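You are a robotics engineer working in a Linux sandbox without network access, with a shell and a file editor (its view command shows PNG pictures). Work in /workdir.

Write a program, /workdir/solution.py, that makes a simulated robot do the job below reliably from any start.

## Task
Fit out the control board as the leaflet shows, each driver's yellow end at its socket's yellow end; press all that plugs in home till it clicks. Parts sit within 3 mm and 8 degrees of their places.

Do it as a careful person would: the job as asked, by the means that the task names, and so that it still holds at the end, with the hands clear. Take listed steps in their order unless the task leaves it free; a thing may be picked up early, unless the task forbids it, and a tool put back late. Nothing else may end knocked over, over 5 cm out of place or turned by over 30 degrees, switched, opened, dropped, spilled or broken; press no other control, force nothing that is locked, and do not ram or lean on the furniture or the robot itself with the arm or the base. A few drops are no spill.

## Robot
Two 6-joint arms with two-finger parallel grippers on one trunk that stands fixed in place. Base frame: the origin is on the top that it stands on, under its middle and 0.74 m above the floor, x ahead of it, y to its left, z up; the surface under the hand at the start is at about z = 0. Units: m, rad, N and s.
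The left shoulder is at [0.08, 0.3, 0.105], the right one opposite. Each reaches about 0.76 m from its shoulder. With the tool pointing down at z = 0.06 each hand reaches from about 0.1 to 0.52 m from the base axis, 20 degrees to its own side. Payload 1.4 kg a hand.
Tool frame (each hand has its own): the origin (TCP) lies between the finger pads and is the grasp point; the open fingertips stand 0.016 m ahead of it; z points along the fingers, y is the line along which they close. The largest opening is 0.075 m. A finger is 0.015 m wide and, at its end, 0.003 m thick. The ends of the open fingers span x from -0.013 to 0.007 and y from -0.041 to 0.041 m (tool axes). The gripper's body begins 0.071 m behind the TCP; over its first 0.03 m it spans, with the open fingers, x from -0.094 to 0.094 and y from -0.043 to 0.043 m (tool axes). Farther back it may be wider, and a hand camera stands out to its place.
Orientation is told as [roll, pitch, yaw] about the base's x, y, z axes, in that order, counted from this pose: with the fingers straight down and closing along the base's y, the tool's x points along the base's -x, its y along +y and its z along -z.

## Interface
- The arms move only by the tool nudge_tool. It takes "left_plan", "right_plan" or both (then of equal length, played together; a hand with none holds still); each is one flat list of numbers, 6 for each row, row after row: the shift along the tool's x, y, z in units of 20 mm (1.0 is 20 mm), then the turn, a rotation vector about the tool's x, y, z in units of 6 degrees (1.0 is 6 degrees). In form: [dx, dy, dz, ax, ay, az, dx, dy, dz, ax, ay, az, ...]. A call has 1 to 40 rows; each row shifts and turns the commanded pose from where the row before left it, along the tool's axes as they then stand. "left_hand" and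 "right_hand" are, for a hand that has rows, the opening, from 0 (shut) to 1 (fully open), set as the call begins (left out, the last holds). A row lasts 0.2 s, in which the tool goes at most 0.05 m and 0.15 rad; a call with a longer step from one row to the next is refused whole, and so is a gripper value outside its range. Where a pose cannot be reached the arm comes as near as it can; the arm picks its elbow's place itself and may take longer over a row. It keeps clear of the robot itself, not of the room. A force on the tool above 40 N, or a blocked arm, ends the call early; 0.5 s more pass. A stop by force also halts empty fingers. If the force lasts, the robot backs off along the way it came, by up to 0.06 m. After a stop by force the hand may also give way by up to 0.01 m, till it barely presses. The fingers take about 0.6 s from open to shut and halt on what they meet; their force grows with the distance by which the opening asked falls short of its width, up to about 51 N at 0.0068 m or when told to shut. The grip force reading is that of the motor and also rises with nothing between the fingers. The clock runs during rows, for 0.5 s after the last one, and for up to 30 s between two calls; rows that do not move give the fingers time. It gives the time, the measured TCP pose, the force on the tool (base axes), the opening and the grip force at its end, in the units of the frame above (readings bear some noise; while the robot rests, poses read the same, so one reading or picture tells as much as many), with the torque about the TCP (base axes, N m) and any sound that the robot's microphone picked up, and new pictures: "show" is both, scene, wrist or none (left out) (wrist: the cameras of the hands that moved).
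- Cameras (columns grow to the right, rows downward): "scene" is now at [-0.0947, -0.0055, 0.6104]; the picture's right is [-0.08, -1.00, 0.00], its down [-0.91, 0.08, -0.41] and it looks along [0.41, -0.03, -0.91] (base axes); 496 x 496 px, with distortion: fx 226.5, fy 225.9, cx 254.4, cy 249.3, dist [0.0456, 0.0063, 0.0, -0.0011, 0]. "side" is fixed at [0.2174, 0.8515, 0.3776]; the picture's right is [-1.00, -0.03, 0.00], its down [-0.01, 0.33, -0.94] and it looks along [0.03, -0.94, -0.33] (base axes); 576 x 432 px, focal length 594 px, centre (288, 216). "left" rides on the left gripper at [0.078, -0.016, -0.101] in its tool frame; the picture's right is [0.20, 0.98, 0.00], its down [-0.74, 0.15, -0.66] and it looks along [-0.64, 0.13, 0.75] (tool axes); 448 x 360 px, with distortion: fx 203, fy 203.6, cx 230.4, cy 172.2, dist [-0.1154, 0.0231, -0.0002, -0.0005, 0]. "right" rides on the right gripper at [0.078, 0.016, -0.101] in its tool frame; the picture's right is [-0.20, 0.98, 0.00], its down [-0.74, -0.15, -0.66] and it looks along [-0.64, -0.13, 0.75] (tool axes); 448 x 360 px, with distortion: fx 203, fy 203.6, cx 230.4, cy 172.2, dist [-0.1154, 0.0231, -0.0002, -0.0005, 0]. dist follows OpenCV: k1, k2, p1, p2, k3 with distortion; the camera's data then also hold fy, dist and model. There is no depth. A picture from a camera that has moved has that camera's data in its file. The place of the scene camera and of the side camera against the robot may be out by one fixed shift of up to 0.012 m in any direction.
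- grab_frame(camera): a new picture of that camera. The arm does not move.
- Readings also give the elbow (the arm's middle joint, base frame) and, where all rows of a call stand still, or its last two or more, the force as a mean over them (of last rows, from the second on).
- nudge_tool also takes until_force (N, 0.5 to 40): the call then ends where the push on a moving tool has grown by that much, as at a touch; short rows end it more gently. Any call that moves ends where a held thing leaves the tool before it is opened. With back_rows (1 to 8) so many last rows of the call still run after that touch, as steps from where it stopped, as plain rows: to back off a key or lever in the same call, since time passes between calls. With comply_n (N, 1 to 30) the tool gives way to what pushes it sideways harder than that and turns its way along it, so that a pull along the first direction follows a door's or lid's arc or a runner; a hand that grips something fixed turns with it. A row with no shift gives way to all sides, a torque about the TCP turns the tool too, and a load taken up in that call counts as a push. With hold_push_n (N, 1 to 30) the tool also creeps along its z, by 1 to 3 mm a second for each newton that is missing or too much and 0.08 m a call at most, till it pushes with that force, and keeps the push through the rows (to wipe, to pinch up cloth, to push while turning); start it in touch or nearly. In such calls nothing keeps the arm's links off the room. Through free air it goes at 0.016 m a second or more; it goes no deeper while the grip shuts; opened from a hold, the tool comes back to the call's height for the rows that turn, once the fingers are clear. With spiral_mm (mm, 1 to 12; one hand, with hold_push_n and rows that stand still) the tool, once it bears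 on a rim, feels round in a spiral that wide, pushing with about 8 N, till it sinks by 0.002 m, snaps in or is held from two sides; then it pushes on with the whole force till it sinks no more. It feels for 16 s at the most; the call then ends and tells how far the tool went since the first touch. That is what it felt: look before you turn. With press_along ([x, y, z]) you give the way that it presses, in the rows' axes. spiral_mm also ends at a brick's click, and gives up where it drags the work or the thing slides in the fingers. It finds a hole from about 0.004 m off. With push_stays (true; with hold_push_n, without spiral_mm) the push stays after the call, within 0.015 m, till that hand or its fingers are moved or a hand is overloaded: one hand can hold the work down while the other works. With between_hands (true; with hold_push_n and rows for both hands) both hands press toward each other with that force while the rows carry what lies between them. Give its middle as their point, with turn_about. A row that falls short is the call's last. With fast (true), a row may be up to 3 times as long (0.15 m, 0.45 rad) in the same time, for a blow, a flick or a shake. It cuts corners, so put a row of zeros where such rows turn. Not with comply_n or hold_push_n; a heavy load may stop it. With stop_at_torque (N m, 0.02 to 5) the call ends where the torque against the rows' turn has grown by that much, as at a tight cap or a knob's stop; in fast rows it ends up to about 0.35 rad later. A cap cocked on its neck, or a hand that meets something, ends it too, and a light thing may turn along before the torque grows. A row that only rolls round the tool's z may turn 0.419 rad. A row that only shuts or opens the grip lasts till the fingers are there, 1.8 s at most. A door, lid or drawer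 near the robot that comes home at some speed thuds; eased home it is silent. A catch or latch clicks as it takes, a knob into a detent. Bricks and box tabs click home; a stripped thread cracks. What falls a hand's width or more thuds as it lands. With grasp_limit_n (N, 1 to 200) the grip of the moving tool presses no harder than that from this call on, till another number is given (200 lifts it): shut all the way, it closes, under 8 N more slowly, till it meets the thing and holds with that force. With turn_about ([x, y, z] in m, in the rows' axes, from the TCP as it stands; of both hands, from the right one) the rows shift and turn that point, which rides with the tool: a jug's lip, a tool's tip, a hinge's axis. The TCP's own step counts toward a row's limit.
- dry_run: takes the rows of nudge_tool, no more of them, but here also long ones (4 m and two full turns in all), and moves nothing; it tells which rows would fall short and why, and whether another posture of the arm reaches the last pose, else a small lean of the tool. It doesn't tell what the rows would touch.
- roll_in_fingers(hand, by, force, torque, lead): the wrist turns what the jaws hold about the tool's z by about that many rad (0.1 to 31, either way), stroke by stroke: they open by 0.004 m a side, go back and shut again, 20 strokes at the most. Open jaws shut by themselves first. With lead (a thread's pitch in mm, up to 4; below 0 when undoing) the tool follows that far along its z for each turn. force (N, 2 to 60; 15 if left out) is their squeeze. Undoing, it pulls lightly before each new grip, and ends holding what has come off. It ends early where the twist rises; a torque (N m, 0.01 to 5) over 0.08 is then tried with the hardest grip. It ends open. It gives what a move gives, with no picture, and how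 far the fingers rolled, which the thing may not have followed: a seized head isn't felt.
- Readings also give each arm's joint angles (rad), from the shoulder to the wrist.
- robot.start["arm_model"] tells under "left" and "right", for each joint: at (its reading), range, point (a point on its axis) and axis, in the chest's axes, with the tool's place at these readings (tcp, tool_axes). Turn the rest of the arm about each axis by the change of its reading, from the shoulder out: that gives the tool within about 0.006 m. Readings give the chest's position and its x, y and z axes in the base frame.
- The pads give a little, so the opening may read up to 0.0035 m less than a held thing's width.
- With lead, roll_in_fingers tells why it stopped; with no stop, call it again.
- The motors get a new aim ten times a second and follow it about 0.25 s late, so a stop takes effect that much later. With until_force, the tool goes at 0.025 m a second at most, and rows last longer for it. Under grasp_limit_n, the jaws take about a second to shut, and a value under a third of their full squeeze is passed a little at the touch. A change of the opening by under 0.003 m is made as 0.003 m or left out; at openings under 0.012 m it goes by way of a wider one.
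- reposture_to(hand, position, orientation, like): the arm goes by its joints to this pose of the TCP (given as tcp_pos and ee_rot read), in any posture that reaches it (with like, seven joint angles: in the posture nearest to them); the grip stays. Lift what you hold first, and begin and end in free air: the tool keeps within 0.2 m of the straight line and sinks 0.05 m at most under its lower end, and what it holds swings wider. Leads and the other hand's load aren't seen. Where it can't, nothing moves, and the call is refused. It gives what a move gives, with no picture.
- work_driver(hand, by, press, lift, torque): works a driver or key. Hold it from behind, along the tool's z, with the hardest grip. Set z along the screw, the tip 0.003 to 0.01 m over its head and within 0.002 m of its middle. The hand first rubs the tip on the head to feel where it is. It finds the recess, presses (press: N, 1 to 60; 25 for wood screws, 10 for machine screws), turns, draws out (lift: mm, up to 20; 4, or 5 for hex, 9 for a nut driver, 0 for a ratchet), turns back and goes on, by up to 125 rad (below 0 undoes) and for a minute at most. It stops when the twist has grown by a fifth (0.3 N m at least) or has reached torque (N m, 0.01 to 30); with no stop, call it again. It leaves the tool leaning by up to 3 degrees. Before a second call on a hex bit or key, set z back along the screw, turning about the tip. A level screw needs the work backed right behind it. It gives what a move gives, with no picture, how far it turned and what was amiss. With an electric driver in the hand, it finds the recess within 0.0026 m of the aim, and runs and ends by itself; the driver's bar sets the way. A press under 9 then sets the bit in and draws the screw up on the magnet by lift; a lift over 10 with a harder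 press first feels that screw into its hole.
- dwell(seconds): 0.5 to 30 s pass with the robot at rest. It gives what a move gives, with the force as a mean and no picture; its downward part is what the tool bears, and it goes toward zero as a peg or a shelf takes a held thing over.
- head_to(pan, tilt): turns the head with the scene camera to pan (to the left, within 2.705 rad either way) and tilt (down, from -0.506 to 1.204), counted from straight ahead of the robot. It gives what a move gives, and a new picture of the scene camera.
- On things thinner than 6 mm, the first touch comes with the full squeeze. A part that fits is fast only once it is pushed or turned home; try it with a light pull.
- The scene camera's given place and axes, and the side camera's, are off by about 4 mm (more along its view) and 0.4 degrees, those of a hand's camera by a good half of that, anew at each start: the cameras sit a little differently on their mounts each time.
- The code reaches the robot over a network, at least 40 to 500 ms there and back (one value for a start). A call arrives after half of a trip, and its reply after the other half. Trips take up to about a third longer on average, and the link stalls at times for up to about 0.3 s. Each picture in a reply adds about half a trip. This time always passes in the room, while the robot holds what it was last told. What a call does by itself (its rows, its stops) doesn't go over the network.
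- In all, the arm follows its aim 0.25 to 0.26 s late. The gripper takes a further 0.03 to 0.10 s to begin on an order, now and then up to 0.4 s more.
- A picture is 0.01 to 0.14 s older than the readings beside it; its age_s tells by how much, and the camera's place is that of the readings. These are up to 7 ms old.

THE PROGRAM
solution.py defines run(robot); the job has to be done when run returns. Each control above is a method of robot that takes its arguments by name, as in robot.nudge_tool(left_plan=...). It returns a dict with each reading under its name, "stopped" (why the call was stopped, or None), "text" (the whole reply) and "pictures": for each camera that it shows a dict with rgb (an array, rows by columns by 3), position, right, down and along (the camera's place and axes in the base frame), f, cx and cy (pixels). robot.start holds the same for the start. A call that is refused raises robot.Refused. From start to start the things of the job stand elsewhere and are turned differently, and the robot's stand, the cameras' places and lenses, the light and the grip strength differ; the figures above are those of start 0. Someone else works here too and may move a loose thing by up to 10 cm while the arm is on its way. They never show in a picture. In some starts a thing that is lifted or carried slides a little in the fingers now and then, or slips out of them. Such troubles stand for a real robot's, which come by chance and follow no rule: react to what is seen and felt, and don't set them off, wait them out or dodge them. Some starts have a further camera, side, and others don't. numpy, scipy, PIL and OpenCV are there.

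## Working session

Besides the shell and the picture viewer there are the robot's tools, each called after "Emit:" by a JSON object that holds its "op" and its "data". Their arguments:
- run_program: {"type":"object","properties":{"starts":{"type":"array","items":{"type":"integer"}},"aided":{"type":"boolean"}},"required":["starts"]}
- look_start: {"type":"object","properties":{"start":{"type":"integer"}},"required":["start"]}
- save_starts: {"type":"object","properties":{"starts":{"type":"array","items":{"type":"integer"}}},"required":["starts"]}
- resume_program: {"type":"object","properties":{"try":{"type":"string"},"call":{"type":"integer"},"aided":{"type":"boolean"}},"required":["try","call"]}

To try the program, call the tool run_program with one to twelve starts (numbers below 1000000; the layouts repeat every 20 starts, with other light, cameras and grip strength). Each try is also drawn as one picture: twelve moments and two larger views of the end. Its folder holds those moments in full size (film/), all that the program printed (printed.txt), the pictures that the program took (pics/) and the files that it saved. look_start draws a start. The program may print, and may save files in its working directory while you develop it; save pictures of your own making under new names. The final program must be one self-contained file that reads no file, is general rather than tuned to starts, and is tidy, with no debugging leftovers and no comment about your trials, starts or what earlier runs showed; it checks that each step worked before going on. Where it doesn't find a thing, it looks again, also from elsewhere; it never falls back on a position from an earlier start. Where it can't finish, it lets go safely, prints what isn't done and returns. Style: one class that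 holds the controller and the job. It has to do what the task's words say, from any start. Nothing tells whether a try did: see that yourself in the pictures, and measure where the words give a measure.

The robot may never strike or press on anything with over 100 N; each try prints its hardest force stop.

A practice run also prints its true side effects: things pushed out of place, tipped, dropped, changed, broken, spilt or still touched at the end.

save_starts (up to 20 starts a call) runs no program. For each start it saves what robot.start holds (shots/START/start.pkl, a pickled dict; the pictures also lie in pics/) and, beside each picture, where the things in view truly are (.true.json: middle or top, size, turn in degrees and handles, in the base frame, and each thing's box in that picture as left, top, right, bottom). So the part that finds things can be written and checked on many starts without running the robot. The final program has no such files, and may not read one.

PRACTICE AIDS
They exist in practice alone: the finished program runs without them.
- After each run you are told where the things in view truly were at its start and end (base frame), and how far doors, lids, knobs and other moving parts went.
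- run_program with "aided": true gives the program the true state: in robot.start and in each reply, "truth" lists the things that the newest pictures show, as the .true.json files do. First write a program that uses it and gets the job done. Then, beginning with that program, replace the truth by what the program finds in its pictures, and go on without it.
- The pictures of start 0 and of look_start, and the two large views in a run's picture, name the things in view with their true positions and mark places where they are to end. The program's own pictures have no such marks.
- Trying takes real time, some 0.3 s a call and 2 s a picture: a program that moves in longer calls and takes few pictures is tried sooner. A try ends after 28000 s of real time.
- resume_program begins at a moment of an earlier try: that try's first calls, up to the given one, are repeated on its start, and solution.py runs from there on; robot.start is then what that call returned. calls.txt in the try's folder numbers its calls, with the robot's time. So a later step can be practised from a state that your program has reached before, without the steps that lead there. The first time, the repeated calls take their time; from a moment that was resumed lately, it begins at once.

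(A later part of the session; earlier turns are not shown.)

```bash
cd /workdir; ls; wc -l src/*.py
```

```text
dev
pics
runs
shots
solution.py
src
start0
v
   204 src/a_geometry.py
   108 src/b_shapes.py
   179 src/c_models.py
   420 src/d_vision.py
   232 src/e_filter.py
   170 src/f_motion.py
   112 src/g_survey.py
   228 src/h_parts.py
   160 src/i_grasps.py
   194 src/j_handle.py
   191 src/k_plug.py
    87 src/l_job.py
  2285 total
```

```bash
cd /workdir; cat src/a_geometry.py src/f_motion.py
```

```text
"""Fits out the control board with two arms.

Everything is found by matching drawn models against the pictures. One Kalman filter holds the places of all
things and the errors of both arms. A part that lies the wrong way for its socket is passed from hand to hand
till one hand can plug it in. Models are written in mm; all else is in m, rad and N.
"""
from contextlib import suppress

import cv2
import numpy as np

F32 = np.float32
MM = 1e-3
X_AXIS, Y_AXIS, Z_AXIS = np.eye(3)
SKEW = -np.cross(np.eye(3)[:, None], np.eye(3)).reshape(3, 9)
DOWN = np.diag([-1.0, 1.0, -1.0])


class Record:
    """Named values."""

    def __init__(self, **values):
        vars(self).update(values)


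# ---------------------------------------------------------------- poses

def norm(v):
    return np.linalg.norm(v, axis=-1)


def unit(v):
    return np.asarray(v, float) / norm(v)[..., None]


def rot(v):
    """Rotation matrices of rotation vectors."""
    v = np.asarray(v, float)
    angle = norm(v)[..., None, None] + 1e-12
    cross = (v @ SKEW).reshape(v.shape + (3,))
    return np.eye(3) + np.sin(angle) / angle * cross + (1 - np.cos(angle)) / angle ** 2 * (cross @ cross)


def spin(axis, angle):
    return rot(np.multiply.outer(angle, axis))


def turn_of(R):
    """Rotation vectors of rotation matrices."""
    vectors = [cv2.Rodrigues(r)[0] for r in np.reshape(R, (-1, 3, 3))]
    return np.reshape(vectors, R.shape[:-1])


def facing(d):
    """A rotation whose z axis is d."""
    d = unit(d)
    x = unit(np.cross(np.where(abs(d[..., 1:2]) < 0.9, Y_AXIS, X_AXIS), d))
    return np.stack([x, np.cross(d, x), d], -1)


def pose(R=np.eye(3), p=(0, 0, 0)):
    M = np.zeros(np.broadcast_shapes(np.shape(R)[:-2], np.shape(p)[:-1]) + (4, 4))
    M[..., :3, :3], M[..., :3, 3], M[..., 3, 3] = R, p, 1
    return M


def shifted(M, d):
    return pose(M[..., :3, :3], M[..., :3, 3] + d)


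def inv(M):
    R = np.swapaxes(M[..., :3, :3], -1, -2)
    return pose(R, -(R @ M[..., :3, 3:])[..., 0])


def carry(M, points):
    """Points (or one point) of a frame, or of each of many frames, in the outer frame."""
    points = np.asarray(points)
    origin = M[..., :3, 3] if points.ndim == 1 else M[..., None, :3, 3]
    return points @ np.swapaxes(M[..., :3, :3], -1, -2) + origin


def twist(d, pivot):
    """The motion that turns by d[3:] about the pivot and shifts by d[:3]."""
    R = rot(d[..., 3:])
    return pose(R, d[..., :3] + pivot - R @ pivot)


def gap(A, B, pivot):
    """The twist about the pivot that takes B to A."""
    D = A @ inv(B)
    return np.concatenate([carry(D, pivot) - pivot, turn_of(D[..., :3, :3])], -1)


def straight(A, B, step=0.03, turn=0.12):
    """Poses on the straight way from A to B."""
    d = gap(B, A, A[:3, 3])
    rows = max(1, int(np.ceil(max(norm(d[:3]) / step, norm(d[3:]) / turn))))
    return twist(np.linspace(0, 1, rows + 1)[:, None] * d, A[:3, 3]) @ A


def scatter(shift, turn, R=np.eye(3)):
    """Covariance of a twist with these deviations along the axes of R."""
    axes = np.kron(np.eye(2), R)
    return axes @ np.diag(np.r_[np.broadcast_to(shift, 3), np.broadcast_to(turn, 3)] ** 2) @ axes.T


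def cheapest_way(cost):
    """The cheapest chain of at most six steps from node 0 to node 1, or None."""
    total, ways = cost[0].copy(), [[0, k] for k in range(len(cost))]
    for _ in range(5):
        longer = total[:, None] + cost
        ways = [ways[j] + [k] if longer[j, k] < total[k] else ways[k] for k, j in enumerate(longer.argmin(0))]
        total = np.minimum(total, longer.min(0))
    return ways[1] if np.isfinite(total[1]) else None


# ---------------------------------------------------------------- arms

HANDS = ('left', 'right')
OTHER = {'left': 'right', 'right': 'left'}
SIDE = {'left': 1, 'right': -1}
SHOULDER, UPPER_ARM, FOREARM, WRIST = 0.02, 0.264, 0.25224, 0.074
TOOL = np.array([0.044, 0, 0.1663])
JOINT_AXES = np.array([Z_AXIS, Y_AXIS, Y_AXIS, Y_AXIS, X_AXIS, Z_AXIS])
LINKS = np.array([SHOULDER * X_AXIS, UPPER_ARM * Z_AXIS, FOREARM * Z_AXIS, WRIST * Z_AXIS, 0 * Z_AXIS, TOOL])
LINK_MASSES = np.array([0, 1.3, 0.9, 0.45, 0.35, 0.7])
JOINT_LOW = np.array([-2.5, -1.5359, 0.25, -1.2957, -1.45, -2.0595])
JOINT_HIGH = np.array([2.5, 2.0595, 2.8141, 1.7760, 1.45, 2.0595])
JOINT_STIFFNESS = np.array([80, 80, 80, 10, 10, 10])
FULL_OPENING = 0.075


def arm_base(hand):
    return np.array([0.06, 0.3 * SIDE[hand], 0.105])


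def link_frames(hand, q):
    """The frames at the six joints, each turned with its link, and last that of the tool."""
    turns, M, frames = pose(rot(q[..., None] * JOINT_AXES)), pose(p=arm_base(hand)), []
    for k, link in enumerate(pose(p=LINKS)):
        frames.append(M @ turns[..., k, :, :])
        M = frames[-1] @ link
    return np.stack(frames + [M], -3)


def tool_at(hand, q):
    return link_frames(hand, q)[..., -1, :, :]


def joints_for(hand, M):
    """Joint angles for tool poses, and the room left to the nearest limit (below 0: out of reach)."""
    R = M[..., :3, :3]
    wrist, z = M[..., :3, 3] - R @ TOOL - arm_base(hand), R[..., 2]
    swing = np.arctan2(wrist[..., 1], wrist[..., 0])
    c, s = np.cos(swing), np.sin(swing)
    pitch = np.arctan2(-c * z[..., 0] - s * z[..., 1], -z[..., 2]) + np.pi
    yaw = np.arcsin(np.clip(s * z[..., 0] - c * z[..., 1], -1, 1))
    axis = np.stack([c * np.cos(pitch), s * np.cos(pitch), -np.sin(pitch)], -1)
    roll = -np.arctan2((axis * R[..., 1]).sum(-1), (axis * R[..., 0]).sum(-1))
    out = norm(wrist[..., :2]) - SHOULDER - WRIST * np.sin(pitch)
    up = wrist[..., 2] - WRIST * np.cos(pitch)
    stretch = (out ** 2 + up ** 2 - UPPER_ARM ** 2 - FOREARM ** 2) / (2 * UPPER_ARM * FOREARM)
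    elbow = np.arccos(np.clip(stretch, -1, 1))
    lift = np.arctan2(out, up) - np.arctan2(FOREARM * np.sin(elbow), UPPER_ARM + FOREARM * np.cos(elbow))
    q = np.stack([swing, lift, elbow, pitch - lift - elbow, yaw, roll], -1)
    return q, joint_room(q) - np.maximum(stretch - 1, 0)


def gravity_torques(hand, q):
    frames = link_frames(hand, q)
    joints = frames[..., :6, :3, 3]
    centres = joints + (frames[..., :6, :3, :3] @ (LINKS / 2)[..., None])[..., 0]
    moment = np.cumsum((centres * LINK_MASSES[:, None])[..., ::-1, :], -2)[..., ::-1, :]
    lever = moment - joints * np.cumsum(LINK_MASSES[::-1])[::-1, None]
    axes = (frames[..., :6, :3, :3] @ JOINT_AXES[..., None])[..., 0]
    return 9.81 * (axes[..., 1] * lever[..., 0] - axes[..., 0] * lever[..., 1])


def strain(hand, q, point, force):
    """How far the joints' aims must lie beyond a posture for a point to press with a force."""
    frames = link_frames(hand, q)[..., :6, :3, :]
    axes = (frames[..., :3] @ JOINT_AXES[..., None])[..., 0]
    return np.cross(axes, point[..., None, :] - frames[..., 3]) @ force / JOINT_STIFFNESS


def joint_room(q):
    return np.minimum(q - JOINT_LOW, JOINT_HIGH - q).min(-1)


def rows_for(path):
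    """The plan of nudge_tool that leads along tool poses."""
    steps = inv(path[:-1]) @ path[1:]
    return np.c_[steps[:, :3, 3] / 0.02, turn_of(steps[:, :3, :3]) / np.radians(6)]


def tool_reading(reply, hand):
    roll, pitch, yaw = reply[hand + '_ee_rot']
    return pose(spin(Z_AXIS, yaw) @ spin(Y_AXIS, pitch) @ spin(X_AXIS, roll) @ DOWN, reply[hand + '_tcp_pos'])


def camera_reading(picture):
    u, _, vt = np.linalg.svd(np.array([picture['right'], picture['down'], picture['along']]).T)
    return pose(u @ vt, picture['position'])
from e_filter import *

JOINT_WEIGHTS = np.array([1, 1, 1, 0.7, 0.7, 0.45])
REST = np.array([0.35, -0.6, 1.75, 1.3, 0, 0])
STILL = [0.0] * 6


class Job(Job):
    # ------------------------------------------------------------ moving

    def held(self, hand):
        return next((t for t in self.things if t.holder == hand), None)

    def walls(self, hand=None, without=()):
        """All that a hand must keep clear of; with no hand, the same without the arms."""
        shapes = [(TABLE, np.eye(4)), (STAND, np.eye(4))] + self.fences
        shapes += self.arm_shapes(OTHER[hand]) if hand else []
        shapes += [(t.shape, self.where(t)) for t in self.things
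                   if t.X is not None and t not in without and t.holder not in set(HANDS) - {OTHER.get(hand)}]
        return joined([walls_of(*shape) for shape in shapes])

    def room(self, hand, q, walls, opening=None, load=True, beyond=0.03):
        """How far an arm, its hand and its load stay off the walls at these joint readings."""
        frames, balls, part = self.links(hand, q), self.balls[hand], self.held(hand)
        points, radii = balls.points + balls.sides * (self.opening[hand] if opening is None else opening), balls.radii
        if load and part:
            points, radii = np.r_[points, carry(part.X, part.shape.skin)], np.pad(radii, (0, len(part.shape.skin)))
        room = clearance(walls, carry(frames[..., -1, :, :], points), radii, beyond)
        for link, heights, radius in ARM_BALLS:
            centres = carry(frames[..., link, :, :], np.outer(heights, Z_AXIS))
            room = np.minimum(room, clearance(walls, centres, radius, beyond))
        return room

    def nudge(self, hand, rows=STILL, opening=None, **options):
        if opening is not None:
            options[hand + '_hand'] = float(np.clip(opening / FULL_OPENING, 0, 1))
        try:
            self.note(self.robot.nudge_tool(**{hand + '_plan': np.ravel(rows).tolist()}, **options))
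        except self.robot.Refused as refusal:
            raise Setback(f'a move was refused: {refusal}')
        for part in filter(None, map(self.held, HANDS)):
            if self.opening[part.holder] < 0.0003:
                part.X = part.holder = None
                raise Setback(f'the {part.name} has slipped out of the fingers')
        return self.reply

    def follow(self, hand, q, **options):
        """Moves along joint readings that begin with the present ones; tells why it stopped early, if it did."""
        rows = rows_for(tool_at(hand, q))
        for first in range(0, len(rows), 40):
            stopped = self.nudge(hand, rows[first:first + 40], **options)['stopped']
            if stopped:
                return stopped
        return None

    def leg(self, hand, start, end, step=0.04, turn=0.14):
        """Joint readings on the straight way between two postures, near enough to each other to be rows."""
        rows = rows_for(tool_at(hand, np.linspace(start, end, 11)))
        count = 10 * max(norm(rows[:, :3]).max() * 0.02 / step, norm(rows[:, 3:]).max() * np.radians(6) / turn)
        return np.linspace(start, end, int(count) + 2)

    def route(self, hand, goal, margin=0.022):
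        """Postures that lead to the goal clear of everything, found on a lazily checked random roadmap."""
        walls, ends = self.walls(hand), np.array([self.q[hand], goal])
        end_room, end_tools = self.room(hand, ends, walls), self.links(hand, ends)[:, -1]

        def clear(q):
            corners = carry(self.links(hand, q)[:, -1], [TIP, (0.09, 0, -0.1), (-0.09, 0, -0.1)])
            away = norm(corners[:, None] - carry(end_tools, [TIP, (0.09, 0, -0.1), (-0.09, 0, -0.1)])).max(-1)
            return self.room(hand, q, walls) > np.minimum(margin, (end_room - 0.002 + 0.15 * away).min(1))

        if clear(self.leg(hand, *ends, 0.012, 0.07)).all():
            return ends
        backed = [shifted(M, way * far) for M in end_tools for far in (0.03, 0.07)
                  for way in (Z_AXIS, -M[:3, 2], unit(Z_AXIS - M[:3, 2] + 1e-3))]
        backed, reach = self.joints(hand, np.array(backed))
        for spread in (0.35, 0.7):
            nodes = ends[0] + self.rng.random((120, 1)) * (ends[1] - ends[0]) + spread * self.rng.normal(size=(120, 6))
            nodes = np.r_[backed[reach > 0.03], np.clip(nodes, JOINT_LOW + 0.1, JOINT_HIGH - 0.1)]
            nodes = np.r_[ends, nodes[clear(nodes)][:60]]
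            cost, checked = norm((nodes[:, None] - nodes) * JOINT_WEIGHTS) + 0.1, set()
            for _ in range(150):
                way = cheapest_way(cost)
                if way is None:
                    break
                for a, b in sorted(set(zip(way, way[1:])) - checked):
                    if not clear(self.leg(hand, nodes[a], nodes[b], 0.012, 0.07)).all():
                        cost[a, b] = cost[b, a] = np.inf
                        break
                    checked.add((a, b))
                else:
                    return nodes[way]
        return None

    def travel(self, hand, goal, postures=None):
        """Goes to a posture by a clear way."""
        for _ in range(2):
            postures = self.route(hand, goal) if postures is None else postures
            if postures is None:
                raise Setback(f'the {hand} hand finds no clear way')
            path = np.concatenate([self.leg(hand, a, b) for a, b in zip(postures, postures[1:])])
            stopped, postures = self.follow(hand, path), None
            if stopped:
                raise Setback(f'the {hand} hand was stopped: {stopped}')
            if norm(rows_for(tool_at(hand, np.array([self.q[hand], goal])))[0]) < 1:
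                return
        raise Setback(f'the {hand} hand falls short of its goal')

    def rest(self, hand):
        goal = REST * [SIDE[hand], 1, 1, 1, 1, 1]
        if norm(self.q[hand] - goal) > 0.2:
            self.travel(hand, goal)

    def slide(self, hand, M, step=0.015, **options):
        """Moves the tool straight to a pose."""
        q, _ = self.joints(hand, straight(self.tool(hand), M, step))
        return self.follow(hand, q, **options)

    def ease(self, hand):
        """Takes the push off a hand."""
        if hand in self.aims:
            self.follow(hand, self.leg(hand, self.aims.pop(hand), self.q[hand], 0.02, 0.08))

    def settle(self, hand, M, within=0.0005, tries=4):
        """Moves the tool straight to a pose and makes up for what its soft joints leave; tells how far off it ends."""
        owed, miss = 0, np.zeros(6)
        for k in range(tries):
            miss, before = gap(M, self.tool(hand), M[:3, 3]), miss
            if norm(miss[:3]) + 0.02 * norm(miss[3:]) < within:
                break
            if k > 1 and norm(miss[:3]) > max(0.0035, 2 * norm((miss - before)[:3])):
                self.aims[hand] = self.q[hand] + owed
                self.ease(hand)
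                break
            stopped = self.slide(hand, M)
            if stopped:
                raise Setback(f'the {hand} hand was stopped: {stopped}')
            owed += self.joints(hand, M)[0] - self.q[hand]
        miss = gap(M, self.tool(hand), M[:3, 3])
        self.log('settle', hand, k, miss * 1e3)
        return norm(miss[:3])

    def back_off(self, hand):
        """Takes the push off a hand and draws it away from what it is close to."""
        self.ease(hand)
        M, part, walls = self.tool(hand), self.held(hand), self.walls(hand)
        if self.room(hand, self.q[hand], walls) < 0.01:
            ways = unit([Z_AXIS, -M[:3, 2], Z_AXIS - 0.99 * M[:3, 2], self.where(part)[:3, 2] if part else Z_AXIS])
            paths = shifted(M, ways[:, None] * np.linspace(0.003, 0.03, 8)[:, None])
            q, reach = self.joints(hand, paths)
            self.slide(hand, paths[np.argmax(self.room(hand, q, walls).sum(1) - (reach.min(1) < 0)), -1])

    def viewpoint(self, hand, spot, near, far, cost, target=None, top=-0.6, count=4000):
        """Goes to a posture whose camera sees the spot; cost rates the directions and distances it is seen from."""
        side, distance = unit(self.rng.normal(size=(count, 3))), self.rng.uniform(near, far, count)
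        ray = np.c_[self.rng.uniform(-0.5, 0.5, count), self.rng.uniform(top, -0.25, count), np.ones(count)]
        R = facing(-side) @ spin(Z_AXIS, self.rng.uniform(-np.pi, np.pi, count)) @ np.swapaxes(facing(ray), 1, 2)
        q, reach = self.joints(hand, pose(R, spot + side * distance[:, None]) @ inv(self.mount(hand, self.state)))
        total = cost(side, distance) + 0.25 * norm((q - self.q[hand]) * JOINT_WEIGHTS)
        order = [k for k in np.argsort(total) if reach[k] > 0.08 and np.isfinite(total[k])]
        walls, screens = self.walls(hand), self.walls(hand, [target])
        for first in range(0, len(order), 25):
            some = np.array(order[first:first + 25])
            sight = spot + side[some, None] * np.geomspace(0.01 if target else 0.18 * distance[some], distance[some], 24).T[..., None]
            for k in some[(self.room(hand, q[some], walls) > 0.02) & (clearance(screens, sight) > 0.002)][:2]:
                postures = self.route(hand, q[k])
                if postures is not None:
                    self.travel(hand, q[k], postures)
                    return side[k]
        raise Setback(f'the {hand} camera cannot see the spot')
```

```bash
cd /workdir; cat src/b_shapes.py src/c_models.py
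```

```text
from a_geometry import *


# ---------------------------------------------------------------- shapes

PAINT = dict(
    unknown=(0, 0, 0), blue=(42, 80, 138), red=(150, 33, 27), yellow=(185, 140, 36), white=(190, 170, 148),
    black=(46, 39, 32), gold=(135, 98, 40), steel=(168, 152, 134), orange=(200, 99, 36), purple=(80, 46, 104),
    green=(58, 141, 71), scarlet=(196, 56, 50), pcb=(45, 95, 60), case=(150, 150, 155), slot=(15, 15, 15),
    cream=(205, 195, 170), terminal=(65, 135, 80), pink=(195, 118, 122), grey=(130, 120, 110),
    ply=(225, 186, 140), paper=(218, 193, 166), wood=(205, 160, 115), ivory=(218, 196, 172), finger=(62, 58, 55),
    shield=(160, 130, 96), grain=(190, 134, 88))


def span(centre, size):
    return centre - size / 2, centre + size / 2


def piece(verts, normals, sides, paint):
    verts, normals = np.array(verts) * MM, unit(normals)
    return Record(verts=verts, normals=normals, offsets=(verts @ normals.T).max(0), sides=sides, paint=paint)


def wedge(low, high, paint='unknown'):
    """The body between two rectangles, each (z, x0, x1, y0, y1)."""
    k = np.subtract(high[1:], low[1:]) / (high[0] - low[0])
    normals = [[-1, 0, k[0]], [1, 0, -k[1]], [0, -1, k[2]], [0, 1, -k[3]], [0, 0, -1], [0, 0, 1]]
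    return piece([[x, y, r[0]] for r in (low, high) for x in r[1:3] for y in r[3:]], normals, range(6), paint)


def block(x, y, z, paint='unknown'):
    return wedge((z[0], *x, *y), (z[1], *x, *y), paint)


def bevelled(x, y, z, bevel, paint):
    corners = block(x, y, z).verts / MM
    inward = np.sign(corners.mean(0) - corners) * bevel
    normals = sorted((n for n in np.array([*np.ndindex(3, 3, 3)]) - 1 if 0 < n @ n < 3), key=norm)
    return piece(np.vstack([corners + inward * (1 - axis) for axis in np.eye(3)]), normals, range(18), paint)


def rod(x, y, radius, z, paint, faces=10):
    angles = np.arange(faces) * 2 * np.pi / faces
    corner = radius / np.sqrt(np.sinc(2 / faces))
    verts = [[x + corner * np.cos(a), y + corner * np.sin(a), h] for a in angles + np.pi / faces for h in z]
    normals = np.r_[np.c_[np.cos(angles), np.sin(angles), 0 * angles], [-Z_AXIS, Z_AXIS]]
    return piece(verts, normals, [6] * faces + [4, 5], paint)


def solid(pieces, bounds=None, **more):
    """A shape of convex pieces; bounds are six-sided pieces that stand for it in collision checks.

    Faces of one paint that look the same way share a key, as they share their shade. Key 0 is the background,
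    key 1 what cannot be predicted.
    """
    keys = [('wood', -1), ('unknown', 0)]
    for p in pieces:
        own = [(p.paint, side * (p.paint != 'unknown')) for side in p.sides]
        keys += [k for k in dict.fromkeys(own) if k not in keys]
        p.ids = np.array([keys.index(k) for k in own], np.uint8)
    verts = np.vstack([p.verts for p in pieces])
    middle = (verts.min(0) + verts.max(0)) / 2
    names = sorted({k[0] for k in keys[2:]})
    bounds = bounds or pieces
    shape = Record(
        pieces=pieces, keys=keys, verts=verts, middle=middle, radius=norm(verts - middle).max(), names=names,
        firsts=np.cumsum([0] + [len(p.verts) for p in pieces[:-1]]), stencils=None, grasps=None,
        colours=np.array([PAINT[k[0]] for k in keys], F32),
        named=np.array([[paint == name and side >= 0 for name in names] for paint, side in keys], F32),
        planes=np.array([np.c_[p.normals, -p.offsets] for p in bounds]), corners=np.array([p.verts for p in bounds]))
    if 'kind' in more:
        shape.skin = skin(shape.corners, shape.radius / 6)
        shape.top = Z_AXIS * verts[:, 2].max()
        shape.core = middle - Z_AXIS * verts[:, 2].min() / 2
    vars(shape).update(more)
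    return shape


def walls_of(shape, X):
    """The bounds of a shape at a pose: their planes and their corners."""
    return shape.planes @ inv(X), carry(X, shape.corners)


def joined(walls):
    return tuple(np.concatenate(part) for part in zip(*walls))


def clearance(walls, points, radii=0, beyond=0.03):
    """How far each set of balls stays off the walls, counted up to a distance."""
    planes, corners = walls
    flat = points.reshape(-1, 3)
    reach = beyond + np.max(radii)
    near = ((corners.min(1) < flat.max(0) + reach) & (corners.max(1) > flat.min(0) - reach)).all(1)
    coords, room = np.vstack([flat.T, np.ones(len(flat))]).astype(F32), np.full(len(flat), reach, F32)
    for sides in planes[near].astype(F32):
        np.minimum(room, (sides @ coords).max(0), out=room)
    return np.minimum((room.reshape(points.shape[:-1]) - radii).min(-1), beyond)


def skin(corners, step):
    """Points on the surface of six-sided pieces."""
    points = []
    for c in np.reshape(corners, (-1, 2, 2, 2, 3)):
        counts = [int(norm(np.diff(c, axis=k)).max() / step) + 2 for k in range(3)]
        w = [np.linspace([1, 0], [0, 1], n) for n in counts]
        inner = np.pad(np.ones(np.subtract(counts, 2), bool), 1)
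        points.append(np.einsum('ai,bj,ck,ijkd->abcd', *w, c)[~inner])
    return np.vstack(points)
from b_shapes import *


# ---------------------------------------------------------------- the robot's own shape

# Cross-sections of a finger from its tip back: z, x from, x to, inner face, outer face.
FINGER = ((15.2, -3.4, 6.5, 0, 2.5), (13.7, -5.3, 6.9, 0, 2.8), (-7.5, -24.2, 6.8, 0.3, 6.4),
          (-22.3, -37.4, 7.1, 1.3, 11.1), (-47.3, -59.6, 7.1, 2.7, 21.8), (-57.3, -81, 6, 3.5, 27.1),
          (-64, -92, 7, 3.5, 28))
TIP = np.array([1.5, 0, 15.2]) * MM


def hand_shape(hand, inner, outer=None):
    """A hand with its fingers at an opening, or with the room they sweep between two openings."""
    inner, outer = inner / MM / 2, (outer or inner) / MM / 2
    pieces = []
    for side in (-1, 1):
        cuts = [(z, x0, x1, *sorted((side * (inner + y0), side * (outer + y1)))) for z, x0, x1, y0, y1 in FINGER]
        pieces += [wedge(low, high, 'finger' if low[0] > -50 else 'unknown') for high, low in zip(cuts, cuts[1:])]
    body = [block((-96, 9), span(0, 2 * max(48, outer + 30)), (-100, -60)), block((-76, -12), (-32, 32), (-170, -100))]
    camera = [block((64, 98), span(-16 * SIDE[hand], 30), (-121, -87)),
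              block((-12, 70), span(-8 * SIDE[hand], 28), (-135, -105))]
    return solid(pieces + body + camera, blunt=0.1)


def hand_balls(hand, steps):
    """Points on a shut hand with their radii, and the side to which each moves as it opens."""
    corners = hand_shape(hand, 0).corners
    groups = [([1], 0, -1), ([7], 0, 1), ([0], 0, -1), ([6], 0, 1), ([2, 3], 1, -1), ([8, 9], 1, 1),
              ([4], 2, -1), ([10], 2, 1), ([12, 13, 14, 15], 2, 0)]
    rows = [(*point, (0, 2 * MM, 5 * MM)[level], side)
            for which, level, side in groups for point in skin(corners[which], steps[level])]
    rows = np.unique(np.round(rows, 4), axis=0)
    return Record(points=rows[:, :3], radii=rows[:, 3], sides=rows[:, 4:] * Y_AXIS / 2)


ARM_SHAPES = [solid([block((-48, 48), (-48, 48), (-105, 45))]), solid([block((-45, 45), (-42, 42), (-45, 305))]),
              solid([block((-55, 45), (-38, 38), (-40, 285))]), solid([block((-75, 45), (-42, 42), (-35, 110))])]
ARM_BALLS = [(1, (0.1, 0.18, 0.264), 0.05), (2, (0.07, 0.13, 0.19, 0.25), 0.042), (3, (0.037, 0.074), 0.045)]
STAND = solid([block((-120, 65), (-50, 50), (0, 700))] + [block((15, 105), span(y, 220), (0, 20)) for y in (-305, 305)]
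              + [block((10, 110), span(y, 100), (0, 100)) for y in (-300, 300)])
TABLE = solid([block((-300, 1200), (-1200, 1200), (-300, 0))])
BACKDROP = solid([block((-9000, 9000), (-9000, 9000), (3000, 3100), 'wood')])


# ---------------------------------------------------------------- the things of the job

HALF_TURN = pose(np.diag([-1.0, -1.0, 1.0]))
DRIVER_SOCKETS, FUSE_HOLDERS = (-72, -36, 0, 36, 72), (-88, -56, -24)


def slot(x, y, width, length, top):
    return block(span(x, width), span(y, length), (top - 1, top + 0.02), 'slot')


def board_shape():
    """The control board: x runs toward the extruder socket, y toward the terminals."""
    body = [block((-125, 125), (-85, 85), (0, 34), 'case'), block((-112.3, 112.3), (-72.2, 72.2), (38.4, 40), 'pcb'),
            block(span(22, 30.3), span(-43, 30.3), (40, 51.1), 'black'),
            block(span(72, 9.3), span(-43, 28.3), (40, 49.1), 'cream')]
    details = [slot(72, -43, 2.7, 22.2, 49.1), block(span(90, 13.35), (-85.02, -84), span(18, 5.5), 'slot')]
    details += [block(span(5.5 * k - 20, 2.8), (-85.02, -84), span(16, 17.1), 'slot') for k in range(12)]
    marks = [(10, -33, 51), (34, -33, 51), (72, -39, 49), (90, -85, 18), (-20, -85, 16), (40, -85, 16)]
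    bounds = [block((-82, 82), (46, 70), (40, 51.1))]
    for x in DRIVER_SOCKETS:
        body += [block(span(x, 19.5), span(26, 27.4), (40, 49), 'black')]
        details += [slot(x - 6.35, 26, 2.9, 21.6, 49), slot(x + 6.35, 26, 2.9, 21.6, 49),
                    block(span(x, 19.54), span(38.2, 3.04), (40, 49.1), 'yellow'),
                    rod(x, 50, 3.55, (40, 49.2), 'black'), rod(x, 50, 3.55, (49.2, 49.5), 'white'),
                    block(span(x, 18), span(65.5, 9), (40, 51.1), 'terminal')]
        marks += [(x, 42, 49), (x, 12, 49), (x, 65, 51)]
    for x in FUSE_HOLDERS:
        body += [block(span(x, 9.3), span(-43, 23.3), (40, 50.1), 'black')]
        details += [slot(x, -43, 2.9, 16.8, 50.1)]
        marks += [(x, -38, 50)]
    for x, width, length in ((-80, 7.8, 5.8), (-50, 11.8, 5.8), (-2, 15.8, 15.8), (44, 9.9, 7.9), (82, 14, 6)):
        details += [block(span(x, width), span(-13 if x == -80 else -12, length), (40, 41.7), 'black')]
        marks += [(x, -12, 42)]
    for s in (-1, 1):
        details += [block(span(s * 105, 10), (-70, 70), (-2.9, 0))]
        details += [rod(s * 102, 26, 5.5, (40, 43.1), 'steel'), rod(s * 102, 26, 2.3, (40, 59.5), 'steel'),
                    slot(22 + s * 8, -43, 2.9, 16.7, 51.1),
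                    rod(s * 106, -66, 2.9, (40, 41), 'steel'), rod(s * 106, 66, 2.9, (40, 41), 'steel')]
        bounds += [block(span(s * 102, 6), span(26, 6), (40, 60))]
        marks += [(s * 102, 26, 43), (s * 112, -72, 40), (s * 112, 72, 40), (s * 125, -85, 34)]
    return solid(body + details, body + bounds, marks=np.array(marks) * MM, blunt=0.1)


def driver_shape(colour):
    """Like every part: the plane z = 0 meets its seat, and it plugs in along -z."""
    body = [block(span(0, 15.2), span(0, 20.3), (2.5, 4.1), 'white'), block(span(0, 14), (5.3, 10), (4.1, 10), 'yellow')]
    details = [block(span(0, 10.4), (-10, 4), (4.1, 7.1), colour)]
    details += [block(span(k * 2.925, 1.3), (-10, 4), (4.1, 16), colour) for k in range(-2, 3)]
    bounds = [block(span(0, 13), (-10, 4), (4.1, 16))]
    for x in (-6.35, 6.35):
        body += [block(span(x, 2.5), span(0, 20.3), (0, 2.5), 'black')]
        details += [block(span(x, 0.64), span((k - 3.5) * 2.54, 0.64), (-6, 0), 'gold') for k in range(8)]
        bounds += [block(span(x, 0.64), span(0, 18.4), (-6, 0))]
    return solid(body + details, body + bounds, kind='driver', colour=colour, top=np.array([0, -1.5, 16]) * MM, twins=[np.eye(4)], plug=6 * MM, blunt=0.1,
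                 ups=np.array([X_AXIS, -X_AXIS, Y_AXIS, -Y_AXIS, -Z_AXIS]))


def fuse_shape(colour):
    pieces = [block(span(0, 4), span(0, 18.5), (0, 10.5), colour), block(span(0, 5), span(0, 19), (10.5, 12.5), colour)]
    pieces += [block(span(0, 0.8), span(y, 5.2), (-7, 0), 'steel') for y in (-4.65, 4.65)]
    return solid(pieces, kind='fuse', colour=colour, twins=[np.eye(4), HALF_TURN], plug=7 * MM, blunt=0.1,
                 ups=np.array([X_AXIS, -X_AXIS]))


def relay_shape():
    pieces = [block(span(0, 28), span(0, 28), (0, 25), 'orange')]
    pieces += [block(span(x, 0.8), span(y, 6.3), (-9, 0), 'steel') for x in (-8, 8) for y in (-4.3, 4.3)]
    return solid(pieces, kind='relay', colour='orange', twins=[np.eye(4), HALF_TURN], plug=9 * MM, blunt=0.1,
                 ups=np.r_[np.eye(3), -np.eye(3)])


def radio_shape():
    pieces = [block(span(0, 1.6), span(0, 25), (0, 22), 'purple'), block(span(0, 6), span(0, 25), (22, 32), 'purple'),
              block(span(0, 1.6), span(0, 21), (-6, 0), 'purple')]
    shield = block(span(0, 3), span(0, 16), (4, 20), 'shield')
    return solid(pieces + [shield], pieces, kind='radio', colour='purple', twins=[np.eye(4), HALF_TURN], plug=6 * MM, blunt=0.1,
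                 ups=np.array([X_AXIS, -X_AXIS, Z_AXIS]))


def stick_shape():
    body, plug = (span(0, 18), span(0, 9), (0, 40)), block(span(0, 12), span(0, 4.5), (-12, 0), 'steel')
    return solid([bevelled(*body[:2], (-1.5, 40.5), 0.9, 'ivory'), plug], [block(*body), plug], kind='stick', colour='ivory',
                 twins=[np.eye(4), HALF_TURN], plug=12 * MM, blunt=0.1, ups=np.array([Y_AXIS, -Y_AXIS]))


def bridge_shape():
    deck = [block(span(0, 220), span(0, 46), (30, 40), 'grey')]
    details = [rod(x, 0, 19, (29.98, 40.02), 'black', 16) for x in (-52, 0, 52)]
    details += [rod(x, 0, 5.5, (0, 30), 'grey') for x in (-102, 102)]
    legs = [block(span(x, 11), span(0, 11), (0, 30)) for x in (-102, 102)]
    return solid(deck + details, deck + legs, kind='bridge', colour='grey', twins=[np.eye(4), HALF_TURN], plug=16.4 * MM,
                 blunt=0.1, ups=np.array([Y_AXIS, -Y_AXIS, Z_AXIS, -Z_AXIS]))


def leaflet_steps():
    """What goes where on the control board, in the leaflet's order."""
    axis_driver = driver_shape('blue')
    rows = [(f'{name} driver', axis_driver, (x, 26, 49)) for name, x in zip(('X', 'Y', 'Z1', 'Z2'), DRIVER_SOCKETS)]
    rows += [('extruder driver', driver_shape('red'), (DRIVER_SOCKETS[-1], 26, 49))]
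    rows += [(f'{amps} A fuse', fuse_shape(colour), (x, -43, 50.1))
             for amps, colour, x in zip((10, 15, 30), ('scarlet', 'blue', 'green'), FUSE_HOLDERS)]
    rows += [('relay', relay_shape(), (22, -43, 51.1)), ('radio card', radio_shape(), (72, -43, 49.1)),
             ('memory stick', stick_shape(), (90, -85, 18)), ('fan bridge', bridge_shape(), (0, 26, 43.1))]
    return [Record(name=name, shape=shape, part=None, presses=0, seat=pose(spin(X_AXIS, np.pi / 2 * (shape.kind == 'stick')), np.array(at) * MM))
            for name, shape, at in rows]


def holder(x, y, width, length, top, slots, long):
    return [block(span(x, width), span(y, length), (9, top), 'pink')] + [slot(x + s, y, 2.9, long, top) for s in slots]


def parts_board_shape(hand):
    """The board with foam holders on one hand's side, its y axis pointing away from the robot."""
    if hand == 'left':
        groups = [holder(x, y, 22.5, 29.3, 19, (-6.35, 6.35), 21.6) for x, y in ((-65, -75), (0, -75), (65, -75), (0, 0))]
        groups += [holder(-40, 75, 30.5, 30.5, 20, (-8, 8), 16.7), holder(55, 60, 12, 29, 19, (0,), 22),
                   [block(span(-65, 29.3), span(0, 22.5), (9, 19), 'pink'), slot(-65, -6.35, 21.6, 2.9, 19),
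                    slot(-65, 6.35, 21.6, 2.9, 19)]]
    else:
        groups = [holder(x, -75, 12.5, 25.5, 20, (0,), 16.8) for x in (-80, -30, 20)]
        groups += [[block(span(x, 4), span(55, 4), (9, 12), 'black')] for x in (-102, 102)]
    plate = block(span(0, 210 if hand == 'left' else 250), (-120, 120), (0, 9), 'ply')
    marks = np.r_[[g[0].verts[4:].mean(0) for g in groups], plate.verts[4:]]
    rest = [block(span(80, 12), (-78, -48), (9, 15))] * (hand == 'right')
    return solid([plate] + sum(groups, rest), [plate] + rest + [g[0] for g in groups], marks=marks, blunt=0.25)


def leaflet_shape():
    """The leaflet leans back from its foot, which runs along its y axis."""
    return solid([wedge((0, 0, 193, -210, 210), (267, 186, 195, -210, 210))])


LEAFLET_FOOT = solid([block((0, 30), (-212, 212), (0, 1), 'paper'), block((-20, 0), (-240, 240), (0, 1), 'wood'),
                      block((0, 30), (-245, -222), (0, 1), 'wood'), block((0, 30), (222, 245), (0, 1), 'wood')])
```

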